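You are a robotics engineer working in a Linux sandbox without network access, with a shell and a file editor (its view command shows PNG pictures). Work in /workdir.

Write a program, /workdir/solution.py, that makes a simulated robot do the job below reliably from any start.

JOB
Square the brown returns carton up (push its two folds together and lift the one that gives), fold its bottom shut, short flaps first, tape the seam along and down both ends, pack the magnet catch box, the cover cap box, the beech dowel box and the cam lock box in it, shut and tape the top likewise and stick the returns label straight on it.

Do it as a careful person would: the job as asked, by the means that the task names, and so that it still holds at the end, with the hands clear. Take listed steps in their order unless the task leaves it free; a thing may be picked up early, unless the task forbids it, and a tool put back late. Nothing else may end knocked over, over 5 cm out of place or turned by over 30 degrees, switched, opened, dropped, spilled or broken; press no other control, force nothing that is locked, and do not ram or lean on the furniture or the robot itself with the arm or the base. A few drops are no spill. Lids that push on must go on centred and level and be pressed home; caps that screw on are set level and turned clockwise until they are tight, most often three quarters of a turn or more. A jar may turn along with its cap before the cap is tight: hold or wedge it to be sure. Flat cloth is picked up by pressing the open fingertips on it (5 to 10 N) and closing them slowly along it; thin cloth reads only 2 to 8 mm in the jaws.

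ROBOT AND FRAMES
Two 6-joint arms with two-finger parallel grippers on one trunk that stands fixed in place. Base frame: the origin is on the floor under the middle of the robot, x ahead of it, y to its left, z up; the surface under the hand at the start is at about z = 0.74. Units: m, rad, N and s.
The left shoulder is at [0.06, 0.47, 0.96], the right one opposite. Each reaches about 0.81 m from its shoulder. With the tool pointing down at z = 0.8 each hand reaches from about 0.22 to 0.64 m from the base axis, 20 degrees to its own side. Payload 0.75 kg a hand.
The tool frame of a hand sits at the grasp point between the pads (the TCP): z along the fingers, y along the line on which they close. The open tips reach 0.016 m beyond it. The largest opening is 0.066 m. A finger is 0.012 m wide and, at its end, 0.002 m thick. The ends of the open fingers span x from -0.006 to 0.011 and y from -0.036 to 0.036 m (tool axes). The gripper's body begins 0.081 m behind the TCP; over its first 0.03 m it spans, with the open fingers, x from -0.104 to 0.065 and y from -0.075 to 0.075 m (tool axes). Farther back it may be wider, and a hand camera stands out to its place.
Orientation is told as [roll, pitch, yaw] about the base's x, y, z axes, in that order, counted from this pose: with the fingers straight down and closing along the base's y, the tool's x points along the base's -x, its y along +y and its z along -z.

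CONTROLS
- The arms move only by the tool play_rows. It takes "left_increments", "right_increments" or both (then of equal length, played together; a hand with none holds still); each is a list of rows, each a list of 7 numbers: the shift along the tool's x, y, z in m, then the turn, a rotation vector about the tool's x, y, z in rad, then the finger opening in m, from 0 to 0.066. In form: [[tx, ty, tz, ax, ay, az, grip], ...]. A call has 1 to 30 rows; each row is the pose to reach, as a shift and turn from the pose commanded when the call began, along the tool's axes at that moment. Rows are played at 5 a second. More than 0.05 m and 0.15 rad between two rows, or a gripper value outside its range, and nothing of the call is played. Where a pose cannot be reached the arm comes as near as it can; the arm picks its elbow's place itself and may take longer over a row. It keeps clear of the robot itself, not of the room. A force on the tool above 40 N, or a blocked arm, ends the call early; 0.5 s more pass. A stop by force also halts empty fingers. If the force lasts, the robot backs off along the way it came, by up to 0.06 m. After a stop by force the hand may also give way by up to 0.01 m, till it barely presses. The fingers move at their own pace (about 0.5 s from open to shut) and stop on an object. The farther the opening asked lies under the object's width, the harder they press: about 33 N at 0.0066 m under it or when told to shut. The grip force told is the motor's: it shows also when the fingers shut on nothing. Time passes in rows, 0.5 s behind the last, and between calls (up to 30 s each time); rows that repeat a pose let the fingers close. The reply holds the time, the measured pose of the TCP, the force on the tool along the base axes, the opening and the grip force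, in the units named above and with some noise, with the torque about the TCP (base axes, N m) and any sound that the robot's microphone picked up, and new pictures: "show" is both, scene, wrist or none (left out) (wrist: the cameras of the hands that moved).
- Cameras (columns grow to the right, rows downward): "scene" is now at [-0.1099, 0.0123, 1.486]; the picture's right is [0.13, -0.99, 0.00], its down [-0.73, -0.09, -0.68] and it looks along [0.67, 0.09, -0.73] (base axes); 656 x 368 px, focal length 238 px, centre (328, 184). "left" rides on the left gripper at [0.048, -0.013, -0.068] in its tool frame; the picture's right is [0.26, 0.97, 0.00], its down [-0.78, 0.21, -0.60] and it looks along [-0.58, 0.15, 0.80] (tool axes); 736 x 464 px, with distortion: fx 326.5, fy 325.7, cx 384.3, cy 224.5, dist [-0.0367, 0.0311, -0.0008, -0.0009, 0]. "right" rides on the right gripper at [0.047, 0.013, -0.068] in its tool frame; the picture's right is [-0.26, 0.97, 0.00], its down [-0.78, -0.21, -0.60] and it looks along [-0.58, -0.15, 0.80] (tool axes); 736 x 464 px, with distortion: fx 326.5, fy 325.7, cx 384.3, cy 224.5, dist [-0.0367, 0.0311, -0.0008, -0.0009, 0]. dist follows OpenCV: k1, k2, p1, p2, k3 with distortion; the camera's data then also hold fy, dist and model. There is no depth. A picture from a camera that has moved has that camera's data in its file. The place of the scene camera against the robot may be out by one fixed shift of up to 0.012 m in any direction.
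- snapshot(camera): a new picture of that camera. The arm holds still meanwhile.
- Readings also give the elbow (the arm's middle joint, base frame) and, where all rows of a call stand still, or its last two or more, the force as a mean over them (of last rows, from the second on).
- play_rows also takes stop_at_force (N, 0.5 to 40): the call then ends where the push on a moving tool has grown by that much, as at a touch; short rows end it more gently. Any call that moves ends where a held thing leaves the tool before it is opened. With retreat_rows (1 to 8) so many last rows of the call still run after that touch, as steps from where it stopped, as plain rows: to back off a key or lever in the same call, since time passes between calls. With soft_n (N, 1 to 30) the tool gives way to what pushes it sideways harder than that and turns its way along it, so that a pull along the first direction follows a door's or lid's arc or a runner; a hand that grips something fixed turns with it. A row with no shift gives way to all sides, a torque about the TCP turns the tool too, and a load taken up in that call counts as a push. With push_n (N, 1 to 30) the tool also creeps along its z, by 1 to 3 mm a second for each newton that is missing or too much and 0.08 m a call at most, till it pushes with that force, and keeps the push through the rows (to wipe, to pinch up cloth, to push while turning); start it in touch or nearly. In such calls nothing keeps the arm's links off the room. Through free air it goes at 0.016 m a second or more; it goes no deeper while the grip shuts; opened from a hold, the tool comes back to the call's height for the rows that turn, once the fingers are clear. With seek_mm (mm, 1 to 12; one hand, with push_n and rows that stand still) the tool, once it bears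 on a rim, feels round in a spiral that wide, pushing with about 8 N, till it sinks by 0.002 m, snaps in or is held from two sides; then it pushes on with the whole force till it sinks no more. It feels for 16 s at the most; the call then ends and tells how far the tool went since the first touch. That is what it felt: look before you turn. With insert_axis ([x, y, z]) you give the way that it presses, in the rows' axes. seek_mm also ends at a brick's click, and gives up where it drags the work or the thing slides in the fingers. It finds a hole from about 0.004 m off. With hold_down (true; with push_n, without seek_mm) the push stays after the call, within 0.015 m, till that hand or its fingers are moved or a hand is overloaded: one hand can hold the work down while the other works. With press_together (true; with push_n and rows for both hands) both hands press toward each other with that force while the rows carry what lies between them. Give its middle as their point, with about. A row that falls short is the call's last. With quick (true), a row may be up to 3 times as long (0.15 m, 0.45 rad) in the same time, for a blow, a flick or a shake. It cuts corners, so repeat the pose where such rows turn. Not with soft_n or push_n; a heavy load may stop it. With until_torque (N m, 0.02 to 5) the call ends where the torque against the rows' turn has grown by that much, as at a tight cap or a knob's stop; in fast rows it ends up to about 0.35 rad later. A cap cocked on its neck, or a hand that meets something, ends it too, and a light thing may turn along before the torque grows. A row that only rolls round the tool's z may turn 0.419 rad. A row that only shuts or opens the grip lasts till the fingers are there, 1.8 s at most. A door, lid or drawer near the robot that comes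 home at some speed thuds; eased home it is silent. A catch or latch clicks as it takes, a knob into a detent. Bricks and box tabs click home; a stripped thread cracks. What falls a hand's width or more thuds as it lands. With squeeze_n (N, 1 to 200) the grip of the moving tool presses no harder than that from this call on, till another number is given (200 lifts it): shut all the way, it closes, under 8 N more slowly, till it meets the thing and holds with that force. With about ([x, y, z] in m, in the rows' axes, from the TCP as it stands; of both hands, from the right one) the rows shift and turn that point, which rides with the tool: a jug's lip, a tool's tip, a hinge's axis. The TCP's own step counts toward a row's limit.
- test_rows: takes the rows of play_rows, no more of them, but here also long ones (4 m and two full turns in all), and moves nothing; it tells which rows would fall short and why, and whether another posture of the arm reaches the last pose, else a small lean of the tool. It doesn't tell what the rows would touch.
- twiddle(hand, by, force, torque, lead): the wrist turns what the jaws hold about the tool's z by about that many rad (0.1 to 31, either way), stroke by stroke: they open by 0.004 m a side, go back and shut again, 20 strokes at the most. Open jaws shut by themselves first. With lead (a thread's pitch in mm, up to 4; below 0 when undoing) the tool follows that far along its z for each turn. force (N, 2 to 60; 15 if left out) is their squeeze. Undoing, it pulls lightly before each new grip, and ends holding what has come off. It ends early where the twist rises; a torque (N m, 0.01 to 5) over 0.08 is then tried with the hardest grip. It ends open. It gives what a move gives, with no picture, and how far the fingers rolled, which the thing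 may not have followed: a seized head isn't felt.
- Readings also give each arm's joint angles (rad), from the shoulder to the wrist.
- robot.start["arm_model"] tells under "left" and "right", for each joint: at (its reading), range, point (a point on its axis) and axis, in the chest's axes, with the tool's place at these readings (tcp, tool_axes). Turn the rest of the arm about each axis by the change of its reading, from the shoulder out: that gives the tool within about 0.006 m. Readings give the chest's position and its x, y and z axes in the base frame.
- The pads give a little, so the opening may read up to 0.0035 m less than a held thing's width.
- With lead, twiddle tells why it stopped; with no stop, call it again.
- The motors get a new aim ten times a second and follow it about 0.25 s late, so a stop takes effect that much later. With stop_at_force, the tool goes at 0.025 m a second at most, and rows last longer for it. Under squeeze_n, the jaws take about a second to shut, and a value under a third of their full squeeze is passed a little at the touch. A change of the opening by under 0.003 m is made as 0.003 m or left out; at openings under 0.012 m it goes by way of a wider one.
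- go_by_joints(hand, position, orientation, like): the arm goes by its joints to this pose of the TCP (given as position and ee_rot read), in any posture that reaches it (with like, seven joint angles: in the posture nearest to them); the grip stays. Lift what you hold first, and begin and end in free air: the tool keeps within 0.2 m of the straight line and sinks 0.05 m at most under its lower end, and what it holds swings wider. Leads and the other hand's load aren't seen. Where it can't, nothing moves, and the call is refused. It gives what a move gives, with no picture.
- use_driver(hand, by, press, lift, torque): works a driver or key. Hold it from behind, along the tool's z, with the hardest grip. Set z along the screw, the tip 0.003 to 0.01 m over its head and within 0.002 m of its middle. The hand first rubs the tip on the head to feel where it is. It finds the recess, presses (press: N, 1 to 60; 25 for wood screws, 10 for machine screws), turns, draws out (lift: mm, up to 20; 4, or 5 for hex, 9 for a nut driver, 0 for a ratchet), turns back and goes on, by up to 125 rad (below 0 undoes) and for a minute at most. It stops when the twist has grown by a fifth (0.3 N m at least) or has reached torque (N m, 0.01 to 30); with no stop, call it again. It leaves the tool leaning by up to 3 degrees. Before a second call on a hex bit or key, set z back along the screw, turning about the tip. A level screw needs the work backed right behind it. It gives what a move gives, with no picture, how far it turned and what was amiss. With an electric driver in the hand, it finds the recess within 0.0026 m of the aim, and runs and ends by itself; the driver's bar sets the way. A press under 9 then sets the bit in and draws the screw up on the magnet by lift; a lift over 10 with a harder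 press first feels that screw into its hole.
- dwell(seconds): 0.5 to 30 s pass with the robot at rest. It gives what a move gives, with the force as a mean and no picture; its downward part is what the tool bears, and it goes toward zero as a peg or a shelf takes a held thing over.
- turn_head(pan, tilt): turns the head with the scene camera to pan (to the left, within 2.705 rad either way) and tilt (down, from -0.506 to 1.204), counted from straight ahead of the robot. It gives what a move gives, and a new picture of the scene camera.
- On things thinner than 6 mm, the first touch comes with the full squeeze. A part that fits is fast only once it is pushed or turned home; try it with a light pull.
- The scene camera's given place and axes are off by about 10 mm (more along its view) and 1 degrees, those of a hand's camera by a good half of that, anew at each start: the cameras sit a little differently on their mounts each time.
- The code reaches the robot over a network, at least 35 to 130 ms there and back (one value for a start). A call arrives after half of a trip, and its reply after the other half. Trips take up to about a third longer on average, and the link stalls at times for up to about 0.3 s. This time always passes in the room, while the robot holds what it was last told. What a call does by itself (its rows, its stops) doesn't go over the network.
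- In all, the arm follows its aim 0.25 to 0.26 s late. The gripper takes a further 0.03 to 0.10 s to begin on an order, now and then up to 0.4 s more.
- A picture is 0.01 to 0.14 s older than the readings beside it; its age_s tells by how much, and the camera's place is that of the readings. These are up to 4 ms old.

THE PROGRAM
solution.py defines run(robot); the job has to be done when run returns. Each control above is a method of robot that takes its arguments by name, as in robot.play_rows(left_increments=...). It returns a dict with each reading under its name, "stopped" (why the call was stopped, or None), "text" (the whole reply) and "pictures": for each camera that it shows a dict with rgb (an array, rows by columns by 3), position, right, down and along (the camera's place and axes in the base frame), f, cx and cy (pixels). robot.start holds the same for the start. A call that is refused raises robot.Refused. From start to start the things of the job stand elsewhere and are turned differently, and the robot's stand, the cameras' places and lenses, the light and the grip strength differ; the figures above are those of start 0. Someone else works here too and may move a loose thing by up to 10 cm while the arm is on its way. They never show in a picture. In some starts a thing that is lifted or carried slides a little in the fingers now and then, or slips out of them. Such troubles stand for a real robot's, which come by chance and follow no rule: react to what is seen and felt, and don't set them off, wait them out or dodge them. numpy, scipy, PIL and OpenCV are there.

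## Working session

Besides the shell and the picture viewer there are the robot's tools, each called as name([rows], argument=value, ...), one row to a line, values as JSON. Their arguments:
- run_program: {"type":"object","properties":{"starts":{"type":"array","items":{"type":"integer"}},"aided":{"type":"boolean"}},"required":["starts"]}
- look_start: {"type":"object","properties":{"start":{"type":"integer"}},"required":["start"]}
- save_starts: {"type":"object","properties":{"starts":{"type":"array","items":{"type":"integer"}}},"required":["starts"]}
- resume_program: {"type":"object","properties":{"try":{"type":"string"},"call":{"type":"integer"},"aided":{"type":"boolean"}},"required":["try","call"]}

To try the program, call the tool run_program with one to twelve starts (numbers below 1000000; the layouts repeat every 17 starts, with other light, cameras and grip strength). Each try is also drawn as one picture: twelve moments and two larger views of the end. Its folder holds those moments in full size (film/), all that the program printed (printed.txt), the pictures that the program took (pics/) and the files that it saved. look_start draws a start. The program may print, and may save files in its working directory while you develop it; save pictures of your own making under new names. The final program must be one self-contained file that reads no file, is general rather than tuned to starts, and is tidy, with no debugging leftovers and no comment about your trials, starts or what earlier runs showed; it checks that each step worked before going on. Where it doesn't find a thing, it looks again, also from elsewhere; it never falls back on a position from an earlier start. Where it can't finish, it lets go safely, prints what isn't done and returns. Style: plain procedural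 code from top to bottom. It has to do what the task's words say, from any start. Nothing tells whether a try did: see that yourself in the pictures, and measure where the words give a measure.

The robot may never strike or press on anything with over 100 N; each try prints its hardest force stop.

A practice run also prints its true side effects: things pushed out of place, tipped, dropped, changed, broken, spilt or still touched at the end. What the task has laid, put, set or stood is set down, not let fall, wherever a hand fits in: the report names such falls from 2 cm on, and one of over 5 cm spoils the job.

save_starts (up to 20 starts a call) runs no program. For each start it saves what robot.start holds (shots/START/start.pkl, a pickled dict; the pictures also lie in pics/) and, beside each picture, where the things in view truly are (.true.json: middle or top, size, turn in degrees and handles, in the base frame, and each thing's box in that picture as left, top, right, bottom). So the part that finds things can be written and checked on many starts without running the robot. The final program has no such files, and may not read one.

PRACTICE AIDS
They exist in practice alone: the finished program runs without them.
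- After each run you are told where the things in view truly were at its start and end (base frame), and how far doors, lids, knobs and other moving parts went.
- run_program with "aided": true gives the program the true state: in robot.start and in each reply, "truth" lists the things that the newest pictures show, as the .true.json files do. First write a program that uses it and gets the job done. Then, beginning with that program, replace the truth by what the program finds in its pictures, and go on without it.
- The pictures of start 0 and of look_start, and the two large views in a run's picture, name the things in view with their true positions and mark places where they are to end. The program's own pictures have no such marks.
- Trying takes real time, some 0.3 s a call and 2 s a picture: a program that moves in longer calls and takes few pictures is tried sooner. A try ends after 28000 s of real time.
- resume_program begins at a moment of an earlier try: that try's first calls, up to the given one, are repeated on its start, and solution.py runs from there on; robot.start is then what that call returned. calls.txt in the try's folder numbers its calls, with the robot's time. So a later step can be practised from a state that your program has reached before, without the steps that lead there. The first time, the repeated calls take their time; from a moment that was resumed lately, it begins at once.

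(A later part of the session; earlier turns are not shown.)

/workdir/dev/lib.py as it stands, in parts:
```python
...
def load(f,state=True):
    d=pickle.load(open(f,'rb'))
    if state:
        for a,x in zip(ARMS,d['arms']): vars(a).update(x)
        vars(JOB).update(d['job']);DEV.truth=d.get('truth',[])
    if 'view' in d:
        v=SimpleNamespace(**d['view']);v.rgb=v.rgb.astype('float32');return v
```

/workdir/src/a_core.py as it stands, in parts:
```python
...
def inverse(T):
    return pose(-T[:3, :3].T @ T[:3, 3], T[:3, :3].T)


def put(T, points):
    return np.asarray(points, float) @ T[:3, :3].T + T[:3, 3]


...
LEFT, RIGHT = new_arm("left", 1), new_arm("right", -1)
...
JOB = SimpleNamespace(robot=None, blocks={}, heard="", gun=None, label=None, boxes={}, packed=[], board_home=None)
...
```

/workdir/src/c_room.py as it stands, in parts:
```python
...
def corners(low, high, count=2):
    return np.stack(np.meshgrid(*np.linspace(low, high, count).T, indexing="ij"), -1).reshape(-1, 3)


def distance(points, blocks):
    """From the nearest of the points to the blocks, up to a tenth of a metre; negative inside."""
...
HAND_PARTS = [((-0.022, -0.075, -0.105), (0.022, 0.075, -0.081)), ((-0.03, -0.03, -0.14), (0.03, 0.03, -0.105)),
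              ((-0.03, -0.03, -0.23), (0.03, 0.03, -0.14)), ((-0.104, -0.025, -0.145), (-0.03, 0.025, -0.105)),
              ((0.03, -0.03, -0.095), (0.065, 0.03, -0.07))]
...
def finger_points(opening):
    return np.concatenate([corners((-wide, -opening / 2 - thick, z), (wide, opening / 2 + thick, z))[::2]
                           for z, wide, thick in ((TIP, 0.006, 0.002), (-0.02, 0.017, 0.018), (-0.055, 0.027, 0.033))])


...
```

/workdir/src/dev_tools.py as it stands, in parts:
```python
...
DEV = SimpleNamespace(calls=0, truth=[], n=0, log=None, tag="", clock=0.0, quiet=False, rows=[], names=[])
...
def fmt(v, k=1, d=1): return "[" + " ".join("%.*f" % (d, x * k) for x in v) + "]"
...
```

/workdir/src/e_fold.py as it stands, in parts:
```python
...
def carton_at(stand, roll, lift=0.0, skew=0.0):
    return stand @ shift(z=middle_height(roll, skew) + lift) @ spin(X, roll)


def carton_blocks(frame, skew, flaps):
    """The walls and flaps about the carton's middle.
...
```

```bash
cd /workdir && cat src/h_pack.py src/i_label.py
```

```text
# ---------------------------------------------------------------- packing

# A box's frame lies under its middle, with x along its length. On its top is a white sticker with a coloured count.
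BOX, STICKER, BOARD = vec(0.072, 0.048, 0.036), vec(0.0284, 0.0151), vec(0.2, 0.19, 0.009)
BOX_LOW, BOX_HIGH = BOX * (-0.5, -0.5, 0), BOX * (0.5, 0.5, 1)
BOX_GRIP = fingers((0, 0, BOX[2] - 0.012), 0, 18)
BOX_INKS = {"magnet catch box": (0.8, -0.33, -0.47), "cover cap box": (-0.7, 0.0, 0.7),
            "beech dowel box": (-0.5, 0.8, -0.3), "cam lock box": (0.6, 0.2, -0.8)}
FLOOR = 0.007

# The boxes lie two by two about the carton's middle, where the short flaps can swing down past them.
SLOTS = [(-1, -1), (1, -1), (-1, 1), (1, 1)]


def spot_board(view):
    """The pose of the board under the boxes, or None."""
    blue = hue(view) < 0.2
    parts = [(~blue, within(BOARD / 2 - 0.003)), (blue, within(BOARD / 2 + 0.004, 0.016)), (~blue, within(BOARD / 2 - 0.02, 0.017))]
    (score, board), = spot(view, parts, (0.45, 0.22), 0.3, TABLE + BOARD[2], 0.004, range(-90, 90, 3))
    log("    board %.2f" % score, fmt(board[:2, 3], 1, 3), round(yaw_of(board)), (true("returns board") or {}).get("centre"), (true("returns board") or {}).get("yaw"))  #D
    return board if score > 0.8 else None


def board_blocks(board):
    return [block(board, (-0.1, -0.1, -BOARD[2]), (0.1, 0.1, 0))]


def note_board(board):
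    JOB.board, JOB.blocks["board"] = board, board_blocks(board)


def find_board():
    for _ in range(3):
        view = look()
        board = spot_board(view)
        if board is not None:
            note_board(board)
            return view
        park(LEFT, RIGHT)
    raise Trouble("the board with the boxes is not to be seen")


def sight_board(view):
    """Fits the board's outline, and notes its pose where that fits well."""
    fits = [fit_rigid(view, hue(view), JOB.board @ spin(Z, turn), rectangle(-BOARD[:2] / 2, BOARD[:2] / 2),
                      (0.02, 0.02, 0.002, 0.003, 0.003, 0.1), 0.02, 0.15) for turn in (0, 90)]
    board, share = max(fits, key=lambda each: each[1])
    log("    board fit %.2f" % share, fmt(board[:3, 3], 1, 3), round(yaw_of(board)))  #D
    if share > 0.6:
        note_board(on_table(*board[:2, 3], yaw_of(board)) @ shift(z=BOARD[2]))


def plan_board_drag(move_by):
    """The left hand's fingertips on the board, in the lane between the boxes."""
    boxes = [each for name in BOX_INKS for each in JOB.blocks.get(name, [])]
    stances = [fingers((0, 0, 0), heading, 3) for heading in range(-90, 270, 90)]
    stances = [T for T in stances if distance(put(JOB.board @ T, finger_points(0.05)), boxes) > 0.002]
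    return best_plan(LEFT, [dragging_way(JOB.board, pose(move_by) @ JOB.board, T) for T in stances], obstacles(*BOX_INKS))


def drag_board(move_by):
    score, plan, posture = plan_board_drag(move_by)
    log("   board drag", fmt(move_by, 1000, 0), round(score, 2))  #D
    if score <= 0:
        raise Trouble("the left arm finds no way to move the board")
    LEFT.grip = 0.05
    swing(LEFT, raised(plan[0], 0.02), posture)
    drag([LEFT], [plan], 10)
    find_board()


def sight_box(view, box, sizes=(0.01, 0.01, 0.005, 0.004, 0.004, 0.2), reach=0.007, least=0.6):
    """Fits the sticker of a box. Gives the box's pose, or None."""
    top, share = fit_rigid(view, -hue(view), box @ shift(z=BOX[2]), rectangle(-STICKER, STICKER), sizes, reach, 0.1)
    log("    box", fmt(twist_of(inverse(box) @ top @ shift(z=-BOX[2])), 1000), "%.2f" % share)  #D
    return top @ shift(z=-BOX[2]) if share > least else None


def ink_of(view, box):
    """The colour of the count on a box's sticker, against that of the name, which is black and takes more ink."""
    reach = STICKER * (0.8, 0.78)
    pixels = project(view, put(box, corners((*-reach, BOX[2]), (*reach, BOX[2]), 40)[::40])).reshape(40, 40, 2)
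    colours = np.stack([np.nan_to_num(sample(view.rgb[..., k], pixels)) for k in range(3)], axis=-1)
    taken = np.percentile(colours, 80, axis=(0, 1)) - colours
    lines = [(half * (half.max(axis=-1, keepdims=True) > 15)).sum(axis=(0, 1)) + 1 for half in (taken[:, :19], taken[:, 21:])]
    count, name = sorted(lines, key=sum)
    log("     lines", count.round(), name.round())  #D
    return unit(name / name.sum() - count / count.sum() + 1e-9)


def boxes_in(view, centre, height):
    """The boxes that show with their tops at about a height."""
    tone = hue(view)
    parts = [((tone > 0.12) & (tone < 0.62), within(STICKER)), (tone > 0.7, within(STICKER + 0.001, 0.006))]
    boxes = [sight_box(view, top @ shift(z=-BOX[2]), (0.01, 0.01, 0.008, 0.03, 0.03, 0.2), 0.004, 0.8)
             for score, top in spot(view, parts, centre, 0.22, height, 0.002, range(-90, 90, 6), 6) if score > 0.6]
    return [box for box in boxes if box is not None]


def apart(A, B):
    return np.linalg.norm((A - B)[:2, 3])


def in_carton(box):
    return "carton" in JOB.blocks and np.all(np.abs(put(inverse(JOB.stand), box[:3, 3])[:2]) < (LENGTH / 2, WIDTH / 2))


def survey_boxes(wanted, place):
    """Finds the boxes that are not yet packed, at least the wanted ones, and tells them apart by print and last place."""
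    names, seen = [name for name in BOX_INKS if name not in JOB.packed], []
    for attempt in range(7):
        centre = (place, JOB.board[:3, 3])[attempt % 2][:2]
        view = look_at(LEFT, vec(*centre, TABLE + 0.04), 0.36, attempt)
        if view is None:
            continue
        sight_board(view)
        for box in boxes_in(view, centre, TABLE + BOX[2] + 0.008):
            log("    ink", fmt(ink_of(view, box), 1, 2), fmt(box[:3, 3], 1, 3))  #D
            same = [inks for other, inks in seen if apart(box, other) < 0.03]
            if not in_carton(box):
                seen = [each for each in seen if apart(box, each[0]) >= 0.03] + [(box, sum(same, [ink_of(view, box)]))]
        fits = [[np.mean(inks, axis=0) @ unit(BOX_INKS[name]) + (name in JOB.boxes and apart(box, JOB.boxes[name]) < 0.012)
                 for box, inks in seen] for name in names]
        found = {names[row]: seen[column][0] for row, column in zip(*linear_sum_assignment(fits, maximize=True))}
        if len(found) == len(names) or (attempt > 2 and all(name in found for name in wanted)):
            for name, box in found.items():
                JOB.boxes[name], JOB.blocks[name] = box, [block(box, BOX_LOW, BOX_HIGH)]
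            return
    raise Trouble("a box is not to be seen")


def way_into(stand, slot, tilt):
    """A box's poses from above the flaps to against a long wall, and down along it.

    It pushes the carton a little way, so that it is sure to lie against the wall: the two rows only just fit.
    """
    along, across = slot
    x, tilt = 0.033 * along, -along * tilt
    stops = [(0, 0.015, 0.195, 25), (0, 0.024, 0.11, 15), (0.3 * x, 0.028, 0.058, tilt), (x, 0.032, 0.054, tilt),
             (x, 0.046, 0.054, tilt), (x, 0.0455, 0.03, tilt), (x, 0.0455, FLOOR + 0.002, tilt)]
    return [stand @ shift(x, across * y, z) @ spin(Y, tilted) @ spin(Z, 90 * across) for x, y, z, tilted in stops]


def plan_packing(stand, slot, hold=BOX_GRIP):
    return best_plan(LEFT, [[box @ hold for box in way_into(stand, slot, tilt)] for tilt in (8, 6, 11, 4)], FURNITURE)


def box_in_hand(hold):
    """The tool's pose in the frame of the box that it holds."""
    view = look(LEFT)
    if abs(LEFT.width - BOX[1]) > 0.005:
        raise Lost("the box is not between the fingers")
    tool = view.camera @ inverse(eye_in_tool(LEFT))
    box = sight_box(view, tool @ inverse(hold), (0.01, 0.002, 0.005, 0.02, 0.15, 0.03))
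    return hold if box is None else inverse(box) @ tool


def spread_carton(stand):
    """The blocks of the carton as it stands for packing."""
    return carton_blocks(carton_at(stand, UPRIGHT), 0, np.array([(SPREAD, SPREAD, 0, 0), (90, 90, 90, 90)]))


def plan_picking(name, stand):
    """The way down to a box. The fingers may come a little askew, since they square the box as they shut."""
    plans = [[JOB.boxes[name] @ spin(Z, turn + twist) @ raised(BOX_GRIP, z) for z in (0.07, 0.03, 0)]
             for twist in (0, 5, -5, 9, -9) for turn in (0, 180)]
    return best_plan(LEFT, plans, obstacles("carton") + spread_carton(stand), 0.4)


def pick_box(name, just_seen):
    """Glare may hide the sticker from close by; a box that was just seen twice in one place is then taken there."""
    score, plan, posture = plan_picking(name, JOB.stand)
    log("   picking", name, round(score, 2))  #D
    if score <= 0:
        raise Trouble(f"the left arm finds no way to the {name}")
    LEFT.grip = OPEN
    swing(LEFT, plan[0], posture)
    *stops, hold = (inverse(JOB.boxes[name]) @ T for T in plan)
    close_in(LEFT, JOB.boxes[name], hold, lambda view, box: either(sight_box(view, box), box if just_seen else None), stops)
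    set_grip(LEFT, 0.0, squeeze_n=18)
    del JOB.blocks[name]
    LEFT.held, LEFT.load = put(inverse(BOX_GRIP), corners(BOX_LOW, BOX_HIGH)), (0.08, np.zeros(3))
    move(LEFT, raised(LEFT.goal, 0.06))
    return box_in_hand(BOX_GRIP)


def put_box(slot, hold):
    """Lowers the held box into its slot."""
    see_carton()
    score, plan, posture = plan_packing(JOB.stand, slot)
    log("   packing", round(score, 2))  #D
    if score <= 0:
        raise Trouble("the left arm finds no way into the carton")
    boxes = [T @ inverse(BOX_GRIP) for T in plan]
    swing(LEFT, plan[0], posture)
    move(LEFT, plan[1], boxes[2] @ hold, speed=0.08)
    for farther in (0.0, 0.005, 0.01):
        hold, wall = box_in_hand(hold), pose(farther * slot[1] * JOB.stand[:3, 1])
        move(LEFT, boxes[3] @ hold, speed=0.04)
        settle(LEFT)
        move(LEFT, wall @ boxes[4] @ hold, speed=0.02)
        peek("wall")  #D
        move(LEFT, *[wall @ boxes[5] @ hold] * 2, speed=0.03)
        if (LEFT.pose @ inverse(box_in_hand(hold)) - boxes[5])[2, 3] < 0.007:
            break
        move(LEFT, boxes[3] @ hold, speed=0.04)
    else:
        raise Trouble("a box does not go down into the carton")
    move(LEFT, wall @ boxes[6] @ hold, speed=0.03)
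    set_grip(LEFT, BOX[1] + 0.004)
    empty_hand(LEFT)
    move(LEFT, wall @ plan[5], plan[3], speed=0.05)
    move(LEFT, *plan[2::-1])


def pack_box(name, slot):
    steady = False
    for _ in range(6):
        try:
            put_box(slot, pick_box(name, steady))
            JOB.packed.append(name)
            return
        except Lost as why:
            log("   LOST", why)  #D
            before = JOB.boxes[name][:3, 3]
            place = LEFT.pose[:3, 3] if len(LEFT.held) else before
            empty_hand(LEFT)
            survey_boxes([name], place)
            steady = np.linalg.norm(JOB.boxes[name][:3, 3] - before) < 0.005
    raise Trouble(f"the {name} cannot be held")


def plan_closing_up(stand, side):
    """The merit, plan, posture and arm for open fingers to push the two boxes at one end toward the middle."""
    end = stand @ spin(Z, 90 - 90 * side)
    stops = ((0.066, 0.2), (0.066, 0.12), (0.069, 0.052), (0.075, 0.036), (0.059, 0.036))
    plans = [[end @ fingers((x, 0, z), 0, *stance) for x, z in stops] for stance in ((25, 0), (22, 180))]
    return max(((*best_plan(arm, plans, FURNITURE), arm) for arm in ARMS), key=lambda each: each[0])


def close_up_boxes():
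    """Pushes the boxes together, so that the short flaps can swing down past them."""
    for side in (1, -1):
        see_carton()
        score, plan, posture, arm = plan_closing_up(JOB.stand, side)
        log("   closing up", arm.name, round(score, 2))  #D
        if score <= 0:
            raise Trouble("the arms find no way into the carton")
        park(RIGHT if arm is LEFT else LEFT)
        arm.grip = OPEN
        swing(arm, plan[0], posture)
        move(arm, *plan[1:3], speed=0.08)
        settle(arm)
        move(arm, *plan[3:], plan[-1], speed=0.02)
        peek("closed", arm)  #D
        move(arm, *plan[2::-1], speed=0.1)
        park(arm)


# ---------------------------------------------------------------- the label

# The label's frame lies at its middle, with x from the end that hangs over the feeder's edge to the other end.
LABEL, LABEL_HEIGHT = vec(0.057, 0.038), 0.075
FEEDER_LOW, FEEDER_HIGH = vec(-0.034, -0.06, -LABEL_HEIGHT), vec(0.086, 0.06, 0)


def spot_label(view, centre, half):
    """Likely poses of the label, to a centimetre, by its white paper on the dark feeder."""
    light, bright, found = whiteness(view), cv2.GaussianBlur(view.rgb, (0, 0), 0.7).max(axis=-1), []
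    for level in np.percentile(light, 99) * vec(0.4, 0.55, 0.7):
        parts = [((light > level) & (light > 0.72 * bright), within(LABEL - 0.003)), (light < level, within(LABEL + 0.002, 0.012)),
                 (bright < level, lambda u, v: within(LABEL + 0.002, 0.016)(u, v) & (u > -0.02))]
        found = max(found, spot(view, parts, centre, half, TABLE + LABEL_HEIGHT, 0.003, range(-75, 76, 3), 3),
                    key=lambda each: each[0][0] if each else 0)
    log("    label spot", [round(float(f[0]), 2) for f in found])  #D
    return [label for score, label in found if score > 0.75]


def sight_label(view, label, sizes=(0.01, 0.01, 0.002, 0.003, 0.003, 0.1), least=0.6):
    found, share = fit_rigid(view, whiteness(view), label, rectangle(-LABEL, LABEL), sizes, 0.006, 20)
    log("    label", fmt(twist_of(inverse(label) @ found), 1000), "%.2f" % share)  #D
    return found if share > least else None


def find_label():
    JOB.label = find(RIGHT, "label", spot_label, sight_label, 0 * X, JOB.label)
    JOB.blocks["feeder"] = [block(JOB.label, FEEDER_LOW, FEEDER_HIGH)]


# The fingertips pinch the label this far from its middle. Held so, it hangs down from them at about this angle.
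PINCH, DROOP = vec(0.013 - LABEL[0], 0, 0), 41


def pinch(label, roll, height=0.0):
    """The hand at the end of a label that lies with its far edge where it belongs, the end lifted by a height."""
    span = LABEL[0] - PINCH[0]
    return label @ fingers(PINCH + (span - math.sqrt(span ** 2 - height ** 2), 0, height), 0, 62, roll)


def label_place():
    """The label's place, lengthwise on the near long flap."""
    return rim() @ shift(0.005, 0.03, TOP + 0.001)


def plan_laying(roll):
    return merit(RIGHT, [raised(pinch(label_place(), roll, 0.065), 0.03), pinch(label_place(), roll)], obstacles("carton"))


def take_label():
    """Pinches the end that hangs over the feeder's edge, and peels the label off."""
    def way(roll):
        hold = pinch(JOB.label, roll)
        return [JOB.label @ shift(-0.04, 0, 0.012) @ inverse(JOB.label) @ hold, hold, pinch(JOB.label, roll, 0.075)]

    rolls = sorted((90, -90), key=lambda roll: -min(plan_laying(roll)[0], merit(RIGHT, way(roll), obstacles("feeder"))[0]))
    plan, posture = choose(RIGHT, [way(rolls[0])], obstacles("feeder"), "the label")
    JOB.label_roll, RIGHT.grip = rolls[0], 0.024
    swing(RIGHT, plan[0], posture)
    move(RIGHT, blend(*plan[:2], 0.5), plan[1], speed=0.04)
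    settle(RIGHT)
    set_grip(RIGHT, 0.0)
    move(RIGHT, *(pinch(JOB.label, rolls[0], height) for height in (0.02, 0.05, 0.075)), speed=0.03)
    move(RIGHT, raised(RIGHT.goal, 0.06), speed=0.06)


def dab(arm, place, force):
    move(arm, raised(place, 0.006), speed=0.06)
    move(arm, *[place] * 3, push=-force * Z)
    move(arm, raised(place, 0.008), push=0 * Z)


def plan_dabs(arm, label, places):
    """The fingertips side by side over the first of some places along the label, and then on each of them."""
    stops = [(places[0], 0, 0.09)] + [(x, 0, 0) for x in places]
    return choose(arm, [[label @ fingers(stop, 90 + 90 * arm.side, lean, roll) @ shift(-0.006 * math.cos(math.radians(roll)))
                         for stop in stops] for lean in (12, 20, 30) for roll in (180, 0, 168, 192)],
                  obstacles("carton"), "the label")


def lay_label():
    """Sets the label's far edge down and lowers the rest. The left hand holds it while the right one lets go."""
    see_carton()
    label, roll = label_place(), JOB.label_roll
    hanging = JOB.label @ pose(PINCH + (0.024, 0, 0.065)) @ spin(Y, DROOP) @ pose(-PINCH)
    RIGHT.held = put(inverse(pinch(JOB.label, roll, 0.065)) @ hanging, corners((*-LABEL, -0.005), (*LABEL, 0.005)))
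    score, posture = plan_laying(roll)
    log("   laying", round(score, 2))  #D
    if score <= 0:
        raise Trouble("the right arm finds no way to lay the label")
    swing(RIGHT, raised(pinch(label, roll, 0.065), 0.03), posture)
    move(RIGHT, raised(pinch(label, roll, 0.065), 0.012), speed=0.04)
    settle(RIGHT)
    plan, posture = plan_dabs(LEFT, label, (0.045, 0.03, 0.015))
    LEFT.grip = 0.04
    swing(LEFT, plan[0], posture)
    peek("hover"); peek("hover", LEFT)  #D
    move(RIGHT, *(pinch(label, roll, height) for height in (0.065, 0.055, 0.045, 0.035, 0.025, 0.015, 0.008)), speed=0.03)
    peek("laid"); peek("laid", LEFT); log(true("returns label"))  #D
    empty_hand(RIGHT)
    for place in plan[1:]:
        dab(LEFT, place, 5)
    move(LEFT, *[plan[-1]] * 4, push=-8 * Z)
    set_grip(RIGHT, 0.008)
    peek("opened", LEFT)  #D
    move(RIGHT, pose(-0.03 * label[:3, 0]) @ RIGHT.goal, speed=0.02)
    peek("left", LEFT); log(true("returns label"))  #D
    move(RIGHT, pose(0.05 * Z - 0.02 * label[:3, 0]) @ RIGHT.goal)
    let_up()
    park(LEFT)


def press_label():
    """Presses the label down all along, from where it sticks to its loose end."""
    plan, posture = plan_dabs(RIGHT, label_place(), np.linspace(0.052, -0.052, 11))
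    RIGHT.grip = 0.04
    swing(RIGHT, plan[0], posture)
    peek("before", RIGHT); log(true("returns label"))  #D
    for place in plan[1:]:
        dab(RIGHT, place, 5)
    move(RIGHT, raised(RIGHT.goal, 0.1))
    peek("done", RIGHT); log(true("returns label"))  #D
    park(RIGHT)
    peek("done")  #D
```

```bash
cd /workdir && ls runs | tail -12 && for s in 1 10; do echo "--- $s"; awk '/== tape_seam call/,/== turn_on_side/' runs/080_start$s/log.txt | grep -v "^    [0-9]* [lr] p" | cut -c1-150 | head -75; done
```

```text
076_start8
077_start0
078_start0
079_start0
080_start1
080_start10
080_start13
080_start14
080_start2
080_start3
080_start5
080_start8
--- 1
== tape_seam call 247 t=422 real 761
  v065r_tape_seam t=428 
    gun [-0.9 1.6 -0.3 3.8 3.7 -1.4] 0.87
  v066r_tape_seam t=435 
    gun [0.6 0.7 2.0 -2.9 13.5 5.5] 0.67
  v067s_tape_seam t=446 K[0.380 -0.041 0.867] x[-0.71 0.71 -0.00] z[0.00 -0.00 -1.00] phi=88.7 bb=90 fb=89 lb=92
    carton r180 (0.386 -0.049 134.2) skew -1.5 flaps [90 90 90 90] share 0.90 ERR [6.6 -7.7] -0.6 skew -1.3
   taping 1.0
    route 2 0.005 [0.047 0.035]
  v068r_tape_seam t=455 
    gun [-0.1 0.0 -0.0 -3.2 23.0 -1.9] 0.58
  R [-126 0 -48] off [-1.0 1.9 -3.4] pull 0.0 aside 0.0 w21.8 e5 -6 
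  R [-121 0 -48] off [7.6 1.9 -2.0] pull 0.0 aside -0.5 w21.8 e5 25 
  R [-121 0 -34] off [8.3 0.2 1.6] pull 1.0 aside -0.9 w22.1 e5 39 
  R [-121 0 -18] off [8.1 1.0 -2.1] pull 0.5 aside -1.0 w22.1 e5 52 
  R [-126 0 -18] off [3.1 -0.2 4.5] pull 1.1 aside -1.2 w21.8 e5 4 
  R [-126 0 -48] off [-0.4 -1.7 4.6] pull 0.0 aside -1.2 w21.8 e5 -1 
  R [-126 0 -48] off [-2.3 0.8 -1.2] pull 1.4 aside -0.8 w21.8 e5 -9 
    !! None heard: rip
  R [-121 0 -48] off [5.4 0.0 0.4] pull 0.0 aside -1.0 w22.1 e5 47  rip
  R [-121 0 -34] off [9.3 0.2 1.1] pull 1.0 aside -1.0 w22.6 e5 41  rip
    !! None heard: rip
  R [-121 0 -18] off [9.6 0.8 -0.4] pull 0.7 aside -1.0 w22.6 e5 47  rip rip
  R [-121 0 -2] off [9.7 -0.8 2.3] pull 0.8 aside -1.2 w22.6 e5 22   
  R [-119 0 10] off [11.0 -0.1 2.6] pull 0.1 aside -1.0 w22.4 e5 14   
  R [-113 0 20] off [9.4 1.7 0.7] pull -0.7 aside -1.0 w21.8 e5 3   
  R [-95 0 22] off [8.5 1.4 0.2] pull 2.0 aside -1.5 w21.8 e5 -12   
    !! None heard: rip
  R [-92 0 17] off [-4.4 1.7 -10.2] pull -0.6 aside -1.8 w22.6 e5 -58    rip
    !! None heard: rip
  R [-70 0 14] off [-0.5 0.8 -1.9] pull 0.8 aside -2.2 w22.7 e5 -62    rip rip
    !! None heard: rip
  R [-45 0 14] off [-0.2 2.9 -2.9] pull 0.9 aside -2.4 w22.9 e5 -52 ip rip rip
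  v069s_top t=475 K[0.380 -0.041 0.866] x[-0.70 0.71 -0.00] z[0.00 -0.00 -1.00] phi=88.7 bb=91 fb=90 lb=93
    !! None heard: rip, rip
  R [-20 0 14] off [0.7 0.5 3.9] pull 0.5 aside -3.2 w23.0 e5 -20 p rip, rip
  R [10 0 14] off [-6.9 -4.4 5.4] pull 0.3 aside -3.3 w21.8 e5 4 p rip, rip
  v070s_tape_seam t=496 K[0.379 -0.043 0.866] x[-0.71 0.71 -0.00] z[0.00 0.00 -1.00] phi=88.7 bb=90 fb=90 ft=2 lb=92
    carton r180 (0.386 -0.050 134.1) skew -1.3 flaps [90 90 90 90] share 0.86 ERR [7.6 -7.0] -0.9 skew -1.3
    !! None heard: rip
  R [40 0 14] off [3.1 -2.3 5.1] pull 2.4 aside -2.2 w21.8 e5 4 p, rip rip
  v071s_tape_seam t=498 K[0.378 -0.043 0.866] x[-0.71 0.71 -0.00] z[0.00 0.00 -1.00] phi=88.7 bb=90 fb=90 ft=2 lb=92
    carton r180 (0.386 -0.050 134.2) skew -1.4 flaps [90 90 90 90] share 0.85 ERR [7.4 -7.0] -0.8 skew -1.3
    !! None heard: rip
  R [70 0 14] off [-2.9 -3.9 4.6] pull 1.4 aside -1.6 w21.8 e5 1 ip rip rip
  v072s_tape_seam t=500 K[0.378 -0.043 0.866] x[-0.71 0.71 -0.00] z[0.00 0.00 -1.00] phi=88.7 bb=90 fb=90 ft=2 lb=92
    carton r180 (0.386 -0.050 134.4) skew -1.5 flaps [90 90 90 90] share 0.85 ERR [7.5 -7.0] -0.6 skew -1.3
    !! None heard: rip, rip
  R [90 0 14] off [4.1 -2.8 4.4] pull 2.3 aside -0.6 w21.8 e5 21 p rip, rip
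  R [95 0 14] off [2.0 -0.6 2.5] pull 1.1 aside 0.1 w21.8 e5 27 p rip, rip
  R [103 0 14] off [-3.4 0.1 2.1] pull 0.5 aside 0.2 w21.8 e5 30 p rip, rip
  R [115 0 16] off [7.0 2.5 -1.5] pull 1.5 aside 0.2 w21.8 e5 -15 p rip, rip
  R [130 0 14] off [-2.8 1.2 1.6] pull -0.6 aside -0.4 w21.8 e5 -12 p rip, rip
  R [130 0 0] off [1.1 0.5 0.6] pull 0.3 aside -0.7 w21.8 e5 -5 p rip, rip
  R [128 0 -12] off [-0.3 0.2 0.8] pull 0.5 aside -0.8 w21.8 e5 -6 p rip, rip
  R [121 0 -14] off [-0.4 3.1 -4.3] pull 0.7 aside -0.9 w21.8 e5 -28 p rip, rip
  R [121 0 -30] off [-1.2 1.3 7.2] pull -0.6 aside -1.7 w21.8 e5 -26 p rip, rip
  R [121 0 -30] off [-1.2 2.1 -2.0] pull 1.6 aside -2.0 w21.8 e5 -35 p rip, rip
  R [121 0 -48] off [-1.5 1.7 -1.7] pull 1.0 aside -2.5 w21.8 e5 -27 p rip, rip
  v073s_b t=514 K[0.378 -0.043 0.866] x[-0.70 0.71 0.00] z[-0.00 0.00 -1.00] phi=88.6 bb=90 fb=90 ft=2 lb=92
  R [121 0 -48] off [-1.7 0.4 -3.1] pull 0.5 aside -2.9 w21.8 e5 -31 p rip, rip
  R [121 0 -48] off [-1.9 -1.2 0.3] pull -0.5 aside -3.1 w21.8 e5 -27 p rip, rip
    !! None heard: snap
  R [121 0 -48] off [-0.1 -1.1 0.2] pull -0.4 aside -2.8 w21.8 e5 -29 , rip snap
    route 2 0.004 [0.051 0.048]
  v074s_tape_seam t=551 K[0.379 -0.043 0.866] x[-0.70 0.71 -0.00] z[0.00 -0.00 -1.00] phi=88.6 fb=90
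    carton r180 (0.386 -0.050 134.2) skew -1.5 flaps [90 90 90 90] share 0.85 ERR [6.8 -7.5] -0.4 skew -1.4
== turn_on_side call 331 t=551 real 1076
--- 10
== tape_seam call 245 t=421 real 775
  v063r_tape_seam t=429 
    gun [-0.6 -0.3 0.7 -1.2 0.1 -3.5] 0.86
  v064r_tape_seam t=435 
    gun [-2.6 0.2 1.6 -2.0 -6.9 -4.4] 0.71
  v065s_tape_seam t=446 K[0.380 -0.046 0.867] x[-0.67 0.74 -0.01] z[0.00 -0.01 -1.00] phi=88.2 bb=90 fb=88 lb=92
    carton r180 (0.385 -0.043 132.2) skew -1.6 flaps [90 90 90 90] share 0.89 ERR [5.4 2.7] 0.0 skew -1.8
   taping 1.0
    route 2 0.004 [0.039 0.034]
  v066r_tape_seam t=455 
    gun [-0.4 0.0 -0.8 -1.9 8.1 -2.8] 0.46
  R [-126 0 -48] off [1.6 0.8 -3.9] pull 0.0 aside 0.0 w21.7 e5 -5 
  R [-121 0 -48] off [7.4 0.4 -2.6] pull 0.0 aside -0.2 w21.7 e5 32 
  R [-121 0 -34] off [6.9 0.0 1.7] pull 1.0 aside -0.3 w22.0 e5 28 
  R [-121 0 -18] off [7.9 0.6 -0.4] pull 0.5 aside -0.3 w22.0 e5 39 
  R [-126 0 -18] off [3.2 -0.8 2.7] pull 0.6 aside -0.5 w21.7 e5 4 
  R [-126 0 -48] off [0.9 -0.2 1.9] pull 0.0 aside -0.3 w21.7 e5 0 
  R [-121 0 -48] off [7.8 0.4 2.1] pull 0.0 aside -0.2 w22.2 e5 52 
    !! None heard: rip
  R [-121 0 -34] off [10.4 0.2 1.4] pull 1.0 aside -0.3 w22.7 e5 43  rip
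  R [-121 0 -18] off [11.7 0.4 -0.1] pull 0.6 aside -0.4 w22.7 e5 48  rip
  R [-121 0 -2] off [12.6 -0.5 2.0] pull 0.6 aside -0.5 w22.7 e5 5  
  R [-119 0 10] off [9.6 1.9 -1.9] pull -0.0 aside -0.4 w22.7 e5 20  
  R [-113 0 20] off [9.4 -0.1 4.3] pull 0.6 aside -0.8 w21.7 e5 -0  
  R [-95 0 22] off [8.1 -0.9 0.6] pull 2.0 aside -0.8 w21.7 e5 -8  
    !! None heard: rip
  R [-92 0 17] off [-1.2 2.1 -10.8] pull -0.4 aside -0.6 w23.2 e5 -57   rip
    !! None heard: rip
  R [-70 0 14] off [-2.1 1.9 -3.1] pull -0.1 aside -1.1 w23.5 e5 -59   rip rip
    !! None heard: rip
  R [-45 0 14] off [-0.4 4.1 -4.1] pull 0.6 aside -1.6 w23.8 e5 -45 ip rip rip
  v067s_top t=475 K[0.380 -0.046 0.866] x[-0.67 0.74 -0.00] z[0.00 -0.00 -1.00] phi=88.3 bb=90 bt=2 fb=90 lb=92
    !! None heard: rip, rip
  R [-20 0 14] off [1.2 -3.7 4.9] pull 0.5 aside -2.6 w24.0 e5 -35 p rip, rip
    !! None heard: rip
  R [10 0 14] off [-1.0 -3.7 6.3] pull 0.2 aside -1.7 w24.0 e5 -23 p, rip rip
  v068s_tape_seam t=496 K[0.379 -0.047 0.866] x[-0.67 0.74 -0.00] z[0.00 -0.00 -1.00] phi=88.3 bb=90 fb=90 ft=2 lb=92
    carton r180 (0.384 -0.043 131.7) skew -1.6 flaps [90 90 90 90] share 0.81 ERR [5.5 3.5] -0.4 skew -1.7
    !! None heard: rip
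  R [40 0 14] off [-0.0 -3.1 5.9] pull 0.4 aside -0.7 w24.0 e5 -26 ip rip rip
  v069s_tape_seam t=497 K[0.379 -0.047 0.866] x[-0.67 0.74 -0.00] z[0.00 -0.00 -1.00] phi=88.3 bb=90 fb=90 ft=2 lb=92
    carton r180 (0.384 -0.043 131.6) skew -1.7 flaps [90 90 90 90] share 0.81 ERR [5.4 3.8] -0.5 skew -1.7
    !! None heard: rip
  R [70 0 14] off [2.6 -2.0 6.5] pull 0.5 aside 0.0 w24.0 e5 -20 ip rip rip
  v070s_tape_seam t=499 K[0.379 -0.047 0.866] x[-0.67 0.74 -0.00] z[0.00 -0.00 -1.00] phi=88.3 bb=90 fb=90 ft=2 lb=92
    carton r180 (0.384 -0.043 131.8) skew -1.9 flaps [90 90 90 90] share 0.79 ERR [5.4 4.0] -0.2 skew -1.7
    !! None heard: snap
  R [90 0 14] off [0.2 5.5 -14.6] pull -0.3 aside 0.5 w24.0 e5 -17 p rip snap
  R [95 0 14] off [2.3 4.6 -17.1] pull -0.4 aside -0.8 w23.5 e5 -19 p rip snap
  R [103 0 14] off [-2.8 1.2 -10.4] pull -1.0 aside -2.0 w23.5 e5 -20 p rip snap
  R [115 0 16] off [-1.8 0.7 2.2] pull -0.2 aside -2.3 w23.5 e5 -22 p rip snap
  R [130 0 14] off [-0.8 -0.1 1.7] pull 0.3 aside -2.4 w23.5 e5 -19 p rip snap
  R [130 0 0] off [-1.9 -2.0 1.2] pull 0.3 aside -2.4 w23.5 e5 -13 p rip snap
  R [128 0 -12] off [-1.0 -1.2 -0.6] pull 0.7 aside -1.9 w23.5 e5 -13 p rip snap
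  R [121 0 -14] off [-9.6 -0.1 -4.9] pull 0.5 aside -1.6 w23.5 e5 -13 p rip snap
  R [121 0 -30] off [-12.0 -3.0 10.0] pull -1.0 aside -1.6 w23.5 e5 -17 p rip snap
  R [121 0 -30] off [-10.7 -0.8 -2.2] pull 2.0 aside -0.8 w23.5 e5 -9 p rip snap
  R [121 0 -48] off [-10.8 0.4 -3.7] pull 1.4 aside -0.6 w23.5 e5 -13 p rip snap
  v071s_b t=514 K[0.378 -0.048 0.866] x[-0.67 0.74 0.00] z[0.00 0.00 -1.00] phi=88.3 bb=90 fb=90 ft=2
  R [121 0 -48] off [-10.1 -0.1 -2.6] pull 0.3 aside -0.7 w23.5 e5 -12 p rip rip 
  R [121 0 -48] off [-10.0 0.1 1.5] pull -0.5 aside -0.7 w23.5 e5 -1 p rip rip 
  R [121 0 -48] off [-10.8 0.1 -1.3] pull -0.1 aside -0.7 w23.5 e5 -7 p rip rip 
  R [121 0 -48] off [-7.4 -0.2 2.1] pull -0.5 aside -0.8 w23.5 e5 -2 p rip rip 
  R [121 0 -48] off [-2.9 0.8 2.6] pull 0.2 aside -0.7 w23.5 e5 -7 p rip rip 
  R [121 0 -48] off [2.8 0.2 5.3] pull 0.9 aside -0.9 w23.5 e5 -21 p rip rip 
   TROUBLE the tape is not cut
FAILED <run_path>.Trouble: the tape is not cut ['line 2471, in dev_run', 'line 2373, in persist', 'line 1777, in tape_seam', 'line 1752, in cut_tape']
```

```bash
cd /workdir && awk '/== pack_boxes call/,/FAILED/' runs/080_start8/log.txt | cut -c1-175 | grep -v "lines\|ink \[" | tail -62
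```

```text
  v093l_pack_boxes t=789 
    box [0.7 0.2 -2.1 0.7 1.6 -3.3] 0.96
    391 l p[0.318 0.224 0.807] e[-0.5 0.5 1.4] r[0.1 0.1 0.0] f[1 -1 4] w65.7 q[0.8 0.2 2.3 0.1 0.4 -0.2]
  v094l_pack_boxes t=790 
    box [0.1 0.1 0.5 1.0 2.1 -0.1] 0.95
    393 l p[0.318 0.223 0.777] e[-0.0 -0.6 0.5] r[-0.1 0.0 0.1] f[2 -2 3] w65.7 q[0.8 0.3 2.3 0.1 0.3 -0.2]
    394 l p[0.318 0.223 0.776] e[-0.0 -0.6 -0.0] r[-0.1 -0.0 -0.0] f[-1 2 4] w46.8 q[0.8 0.3 2.3 0.1 0.3 -0.2]
    395 l p[0.317 0.224 0.835] e[-0.8 0.3 -1.5] r[0.0 -0.1 -0.4] f[0 -0 -6] w46.8 q[0.8 0.1 2.3 0.0 0.5 -0.2]
  v095l_pack_boxes t=794 
    box [0.6 1.3 -0.4 10.2 -12.5 0.6] 0.93
  v096s_pack_boxes t=794 K[0.333 -0.028 0.792] x[-0.62 0.78 0.00] z[0.00 -0.00 1.00] phi=88.2 bb=90 bt=-38 fb=90 ft=-35 lb=90
    carton r0 (0.340 -0.022 128.6) skew -1.8 flaps [-43 -39 -3 -3] share 0.80 ERR [7.1 5.4] 0.0 skew -1.8
   packing 0.72
    route 3 0.0 [0.036 0.009]
    398 l p[0.346 -0.008 0.962] e[0.0 -2.7 5.6] r[-0.6 -0.4 0.3] f[-1 2 0] w46.8 q[1.2 0.5 1.3 -0.6 1.1 2.1]
    399 l p[0.366 -0.011 0.825] e[-0.2 -0.9 3.3] r[-0.4 -0.0 0.1] f[-5 11 -1] w46.8 q[1.2 0.8 1.1 -0.4 1.1 2.0]
  v097l_pack_boxes t=805 
    box [-0.7 -0.2 -3.9 -6.6 33.2 -4.2] 0.96
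    401 l p[0.382 -0.025 0.824] e[-0.8 0.1 2.3] r[-0.3 0.2 -0.2] f[-6 13 -0] w46.8 q[1.2 0.9 0.9 -0.5 1.2 1.9]
    402 l p[0.383 -0.025 0.823] e[0.2 -0.1 1.5] r[-0.3 0.0 0.1] f[-5 14 -1] w46.8 q[1.2 0.9 0.9 -0.5 1.2 2.0]
    403 l p[0.394 -0.017 0.819] e[-0.0 -0.7 -2.7] r[-0.0 -0.1 0.3] f[7 -16 -3] w46.8 q[1.1 0.9 0.9 -0.5 1.2 1.9]
  v098s_wall t=809 K[0.340 -0.022 0.792] x[-0.63 0.77 0.00] z[0.00 -0.00 1.00] phi=88.2 bb=90 bt=-38 fb=90 ft=-35 lb=90 rb=90
    405 l p[0.394 -0.017 0.798] e[0.4 -0.6 0.4] r[-0.0 -0.1 0.1] f[-1 0 3] w46.8 q[1.1 0.9 0.9 -0.5 1.2 2.0]
  v099l_pack_boxes t=810 
    box [-0.1 -0.1 0.1 -2.6 0.3 -0.7] 0.93
    407 l p[0.394 -0.017 0.779] e[0.6 -0.3 1.8] r[-0.1 -0.3 0.4] f[-0 -3 5] w46.8 q[1.1 1.0 0.9 -0.5 1.1 2.0]
    408 l p[0.394 -0.017 0.778] e[0.7 -0.3 1.3] r[-0.1 -0.3 0.1] f[0 -5 2] w51.7 q[1.1 1.0 1.0 -0.5 1.1 2.0]
    409 l p[0.384 -0.023 0.816] e[0.5 1.2 -1.5] r[0.0 0.2 0.0] f[0 1 -5] w51.7 q[1.1 0.9 0.9 -0.4 1.2 1.9]
    410 l p[0.345 -0.004 0.955] e[-0.9 0.7 -2.1] r[-0.0 0.1 -0.1] f[5 -12 2] w51.7 q[1.2 0.5 1.3 -0.6 1.1 2.1]
   picking cover cap box 0.11
    route 3 0.0 [ 0.023 -0.014]
    411 l p[0.389 0.151 0.852] e[-0.5 0.5 2.5] r[-0.0 0.1 0.0] f[1 -0 4] w65.7 q[0.8 0.3 1.9 0.1 0.7 -0.3]
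    412 l p[0.389 0.151 0.851] e[-0.8 0.4 1.6] r[0.0 0.2 0.0] f[1 -0 3] w65.7 q[0.8 0.3 1.9 0.1 0.7 -0.3]
  v100l_pack_boxes t=824 
    box [2.2 -0.3 -4.0 0.5 0.9 -1.9] 0.98
    414 l p[0.390 0.149 0.807] e[-0.2 1.0 1.5] r[-0.1 0.1 0.3] f[1 -0 4] w65.7 q[0.8 0.4 1.9 0.1 0.6 -0.4]
  v101l_pack_boxes t=826 
    box [0.2 -0.3 0.6 0.8 -0.2 -0.7] 0.96
    416 l p[0.388 0.150 0.776] e[-1.2 2.2 -0.7] r[0.4 0.3 0.0] f[-2 2 3] w65.7 q[0.8 0.5 1.9 0.1 0.5 -0.4]
    417 l p[0.390 0.147 0.777] e[1.0 -0.8 0.6] r[-0.2 0.0 -0.0] f[-5 6 3] w65.7 q[0.8 0.5 1.9 0.1 0.5 -0.4]
    418 l p[0.392 0.146 0.778] e[2.5 -2.1 1.5] r[-0.5 -0.3 0.0] f[-2 4 2] w48.7 q[0.8 0.5 1.9 0.1 0.5 -0.4]
    419 l p[0.390 0.148 0.836] e[0.9 -0.2 -0.7] r[-0.1 -0.2 -0.3] f[-1 -0 -6] w48.4 q[0.8 0.4 1.9 0.1 0.6 -0.4]
  v102l_pack_boxes t=831 
    box [-0.3 1.8 -1.9 11.9 -12.6 142.8] 0.95
  v103s_pack_boxes t=831 K[0.343 -0.024 0.792] x[-0.62 0.79 -0.00] z[-0.00 -0.00 1.00] phi=88.2 bb=90 fb=90 ft=-34 lb=90 rb=90
    carton r0 (0.350 -0.019 128.1) skew -1.7 flaps [-43 -39 -3 -3] share 0.84 ERR [7.0 5.4] 0.1 skew -1.8
   packing 0.59
    route 2 -0.0 [-0.023  0.009]
    422 l p[0.356 -0.001 0.960] e[0.1 1.1 3.1] r[-0.3 -0.0 0.0] f[-3 9 -3] w48.4 q[1.2 0.5 1.3 -0.5 1.1 2.1]
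    423 l p[0.367 0.000 0.834] e[-1.6 -3.2 10.6] r[-0.9 -0.2 -0.2] f[-8 12 4] w48.4 q[1.1 0.9 0.8 -0.4 1.5 1.7]
  v104l_pack_boxes t=841 
    box [-0.1 0.2 0.0 4.7 0.5 1.3] 0.98
    425 l p[0.357 0.020 0.834] e[-0.9 -4.6 14.4] r[-1.5 -0.6 0.2] f[4 -13 6] w48.4 q[1.1 0.8 1.0 -0.4 1.3 1.7]
    426 l p[0.356 0.020 0.833] e[-2.0 -4.5 12.8] r[-1.4 -0.4 -0.4] f[-3 -7 23] w48.4 q[1.1 0.8 1.1 -0.4 1.3 1.7]
    427 l p[0.357 0.019 0.833] e[-0.8 -5.5 13.6] r[-1.1 -0.4 -0.4] f[-10 8 21] w48.4 q[1.1 0.8 1.0 -0.4 1.3 1.7]
    428 l p[0.356 0.021 0.832] e[-1.8 -2.8 12.5] r[-0.6 -0.3 -0.4] f[-4 -10 38] w48.4 q[1.1 0.8 1.0 -0.4 1.3 1.7]
    429 l p[0.362 0.025 0.832] e[-6.5 -8.0 12.5] r[-1.0 -0.5 -1.0] f[-3 -13 19] w48.4 q[1.1 0.8 1.1 -0.4 1.3 1.7]
  v105s_wall t=847 K[0.360 -0.050 0.793] x[-0.50 0.87 -0.00] z[-0.00 0.00 1.00] phi=88.2 bb=90 bt=-38 fb=90 ft=-30 lb=90 lt=-17 rb=90
    431 l p[0.362 0.025 0.832] e[-6.3 -7.6 36.8] r[-1.4 -0.6 -1.1] f[-1 -1 5] w48.4 q[1.1 0.8 1.1 -0.4 1.3 1.7]
    !! stopped in row 3 (left hand): the force on the tool passed its limit at 49 N (the readings are from after the stop); the commanded pose is now the measured one stopped 
   TROUBLE stopped in row 3 (left hand): the force on the tool passed its limit at 49 N (the readings are from after the stop); the commanded pose is now the measured one
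FAILED <run_path>.Trouble: stopped in row 3 (left hand): the force on the tool passed its limit at 49 N (the readings are from after the stop); the commanded pose is now the m
```

```bash
cd /workdir && cat dev/u1.py && python3 dev/u1.py 'runs/080_start8/v097l*' 'runs/080_start8/v102l*' 'runs/080_start8/v104l*' 'runs/080_start8/v105s*' && cat dev/lib.py
```

```text
exec(open('/workdir/dev/lib.py').read())
ims=[]
for f in sys.argv[1:]:
    v=load(glob.glob(f)[0]);ims.append(cv2.resize(v.rgb.astype('uint8'),(512,322),interpolation=cv2.INTER_AREA))
n=3 if len(ims)>4 else 2
while len(ims)%n: ims.append(ims[0]*0)
cv2.imwrite('/workdir/dev/v.png',np.vstack([np.hstack(ims[k:k+n]) for k in range(0,len(ims),n)])[...,::-1])
"""exec this to get the program's functions offline"""
import glob,pickle,sys
exec(''.join(open(f).read() for f in sorted(glob.glob('/workdir/src/?_*.py')))+open('/workdir/src/dev_tools.py').read())
DEV.log=sys.stdout
def load(f,state=True):
    d=pickle.load(open(f,'rb'))
    if state:
        for a,x in zip(ARMS,d['arms']): vars(a).update(x)
        vars(JOB).update(d['job']);DEV.truth=d.get('truth',[])
    if 'view' in d:
        v=SimpleNamespace(**d['view']);v.rgb=v.rgb.astype('float32');return v
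```

View /workdir/dev/v.png

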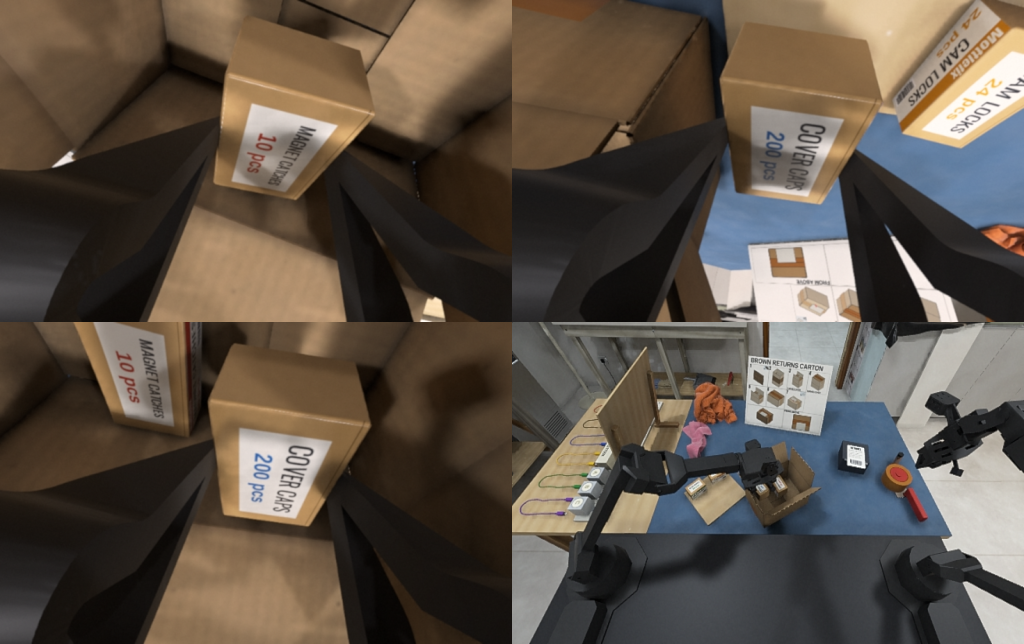

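```bash
cd /workdir && cat > dev/p1.py <<'E'
exec(open('/workdir/dev/lib.py').read())
for f in sys.argv[1:]:
    v=load(glob.glob(f)[0])
    bl=carton_blocks(carton_at(JOB.stand,0),JOB.skew,JOB.flaps)
    names=[w+p for w in ('F','B','R','L') for p in ('wall','top','bot')]
    for T,n in ((LEFT.pose,'pose'),(LEFT.goal,'goal')):
        print(n, fmt((inverse(JOB.stand)@T)[:3,3],1000,0), fmt((inverse(JOB.stand)@T)[:3,2],1,2))
        for k,(lo,hi) in enumerate(HAND_PARTS+[None,]*0):
            P=put(T,corners(lo,hi,9))
            d=[distance(P,[b]) for b in bl]; j=int(np.argmin(d)); print('  part',k,names[j],'%.1f'%(1000*d[j]),end='')
        P=put(T,finger_points(LEFT.width)); d=[distance(P,[b]) for b in bl]; j=int(np.argmin(d)); print('  fingers',names[j],'%.1f'%(1000*d[j]))
E
python3 dev/p1.py 'runs/080_start8/v097l*' 'runs/080_start8/v099l*' 'runs/080_start8/v104l*'; awk '/== pack_boxes call/,/== close_up/' runs/080_start1/log.txt | grep "^    [0-9]* l p" | awk '{print}' | cut -c1-110 | awk -F'[][]' '{split($4,e," "); if (e[3]>3.5) print}'
```

```text
pose [-4 -22 100] [-0.20 -0.29 -0.94]
  part 0 Ltop 18.8  part 1 Ltop 63.4  part 2 Ltop 69.4  part 3 Ltop 71.1  part 4 Btop 34.7  fingers Fwall 42.2
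goal [-3 -23 97] [-0.19 -0.30 -0.94]
  part 0 Ltop 18.3  part 1 Ltop 62.6  part 2 Ltop 67.4  part 3 Ltop 70.1  part 4 Btop 33.0  fingers Fwall 41.5
pose [-26 -40 73] [-0.18 -0.33 -0.93]
  part 0 Rtop 21.4  part 1 Rtop 70.4  part 2 Rtop 81.2  part 3 Ftop 45.6  part 4 Btop 31.0  fingers Fwall 24.2
goal [-26 -40 73] [-0.18 -0.33 -0.93]
  part 0 Rtop 22.0  part 1 Rtop 71.0  part 2 Ltop 81.1  part 3 Ftop 45.1  part 4 Bwall 31.1  fingers Fwall 24.3
pose [5 -20 110] [-0.00 -0.29 -0.96]
  part 0 Ltop 27.1  part 1 Ltop 73.5  part 2 Ltop 91.2  part 3 Ftop 87.6  part 4 Btop 40.6  fingers Fwall 40.4
goal [6 -24 99] [0.01 -0.29 -0.96]
  part 0 Ltop 25.3  part 1 Ltop 70.4  part 2 Ltop 85.0  part 3 Ftop 77.6  part 4 Btop 35.8  fingers Fwall 37.2
    412 l p[0.376 0.008 0.962] e[2.1 -0.4 5.0] r[-0.0 -0.1 -0.1] f[-4 9 -3] w46.9 q[1.1 0.5 1.3 -0.5 1.1 2.0]
    458 l p[0.387 0.058 1.050] e[24.2 57.5 92.9] r[-4.3 7.5 31.0] f[1 -0 -3] w46.6 q[0.8 0.2 1.5 0.3 1.0 -1.3]
    459 l p[0.362 -0.003 0.965] e[1.2 -3.2 7.6] r[-0.9 -0.9 -0.2] f[1 -2 3] w46.6 q[0.9 0.4 1.4 0.4 1.0 -1.9]
    471 l p[0.446 0.241 0.954] e[3.4 -31.4 109.9] r[-8.9 -5.5 -23.0] f[5 -3 -2] w65.6 q[0.6 0.2 1.6 -0.3 1.2 1
    482 l p[0.372 0.043 1.062] e[9.3 43.2 104.1] r[-6.1 6.7 28.1] f[1 -0 -4] w47.0 q[0.8 0.2 1.4 0.3 1.0 -1.3]
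```

```bash
cd /workdir && ls runs/080_start8 | grep -v "^v0\|^ck_" ; ls runs/080_start8/film; python3 - <<'E'
exec(open('/workdir/dev/lib.py').read())
ims=[]
for f in ('v103s','v105s'):
    v=load(glob.glob('/workdir/runs/080_start8/'+f+'*')[0]); ims.append(cv2.resize(v.rgb[130:280,240:420].astype('uint8'),None,fx=3,fy=3,interpolation=cv2.INTER_CUBIC))
    print([(t['name'][-16:],t.get('now')) for t in DEV.truth if 'flap' in t['name']])
cv2.imwrite('/workdir/dev/v.png',np.hstack(ims)[...,::-1])
E
```

```text
calls.txt
film
film.png
log.txt
pics
printed.txt
rows.pkl
solution.py
v100l_pack_boxes.pkl
v101l_pack_boxes.pkl
v102l_pack_boxes.pkl
v103s_pack_boxes.pkl
v104l_pack_boxes.pkl
v105s_wall.pkl
00_0s.png
01_87s.png
02_181s.png
03_254s.png
04_322s.png
05_418s.png
06_527s.png
07_591s.png
08_672s.png
09_738s.png
10_795s.png
11_848s.png
[('n front top flap', -34.2), ('on left top flap', -1.1), ('left bottom flap', 90.0), ('ront bottom flap', 90.0), ('back bottom flap', 90.3), ('ight bottom flap', 90.0)]
[('on left top flap', -16.7), ('n front top flap', -30.0), ('left bottom flap', 90.0), ('ront bottom flap', 90.0), ('back bottom flap', 90.3), ('on back top flap', -37.9), ('ight bottom flap', 90.0)]
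```

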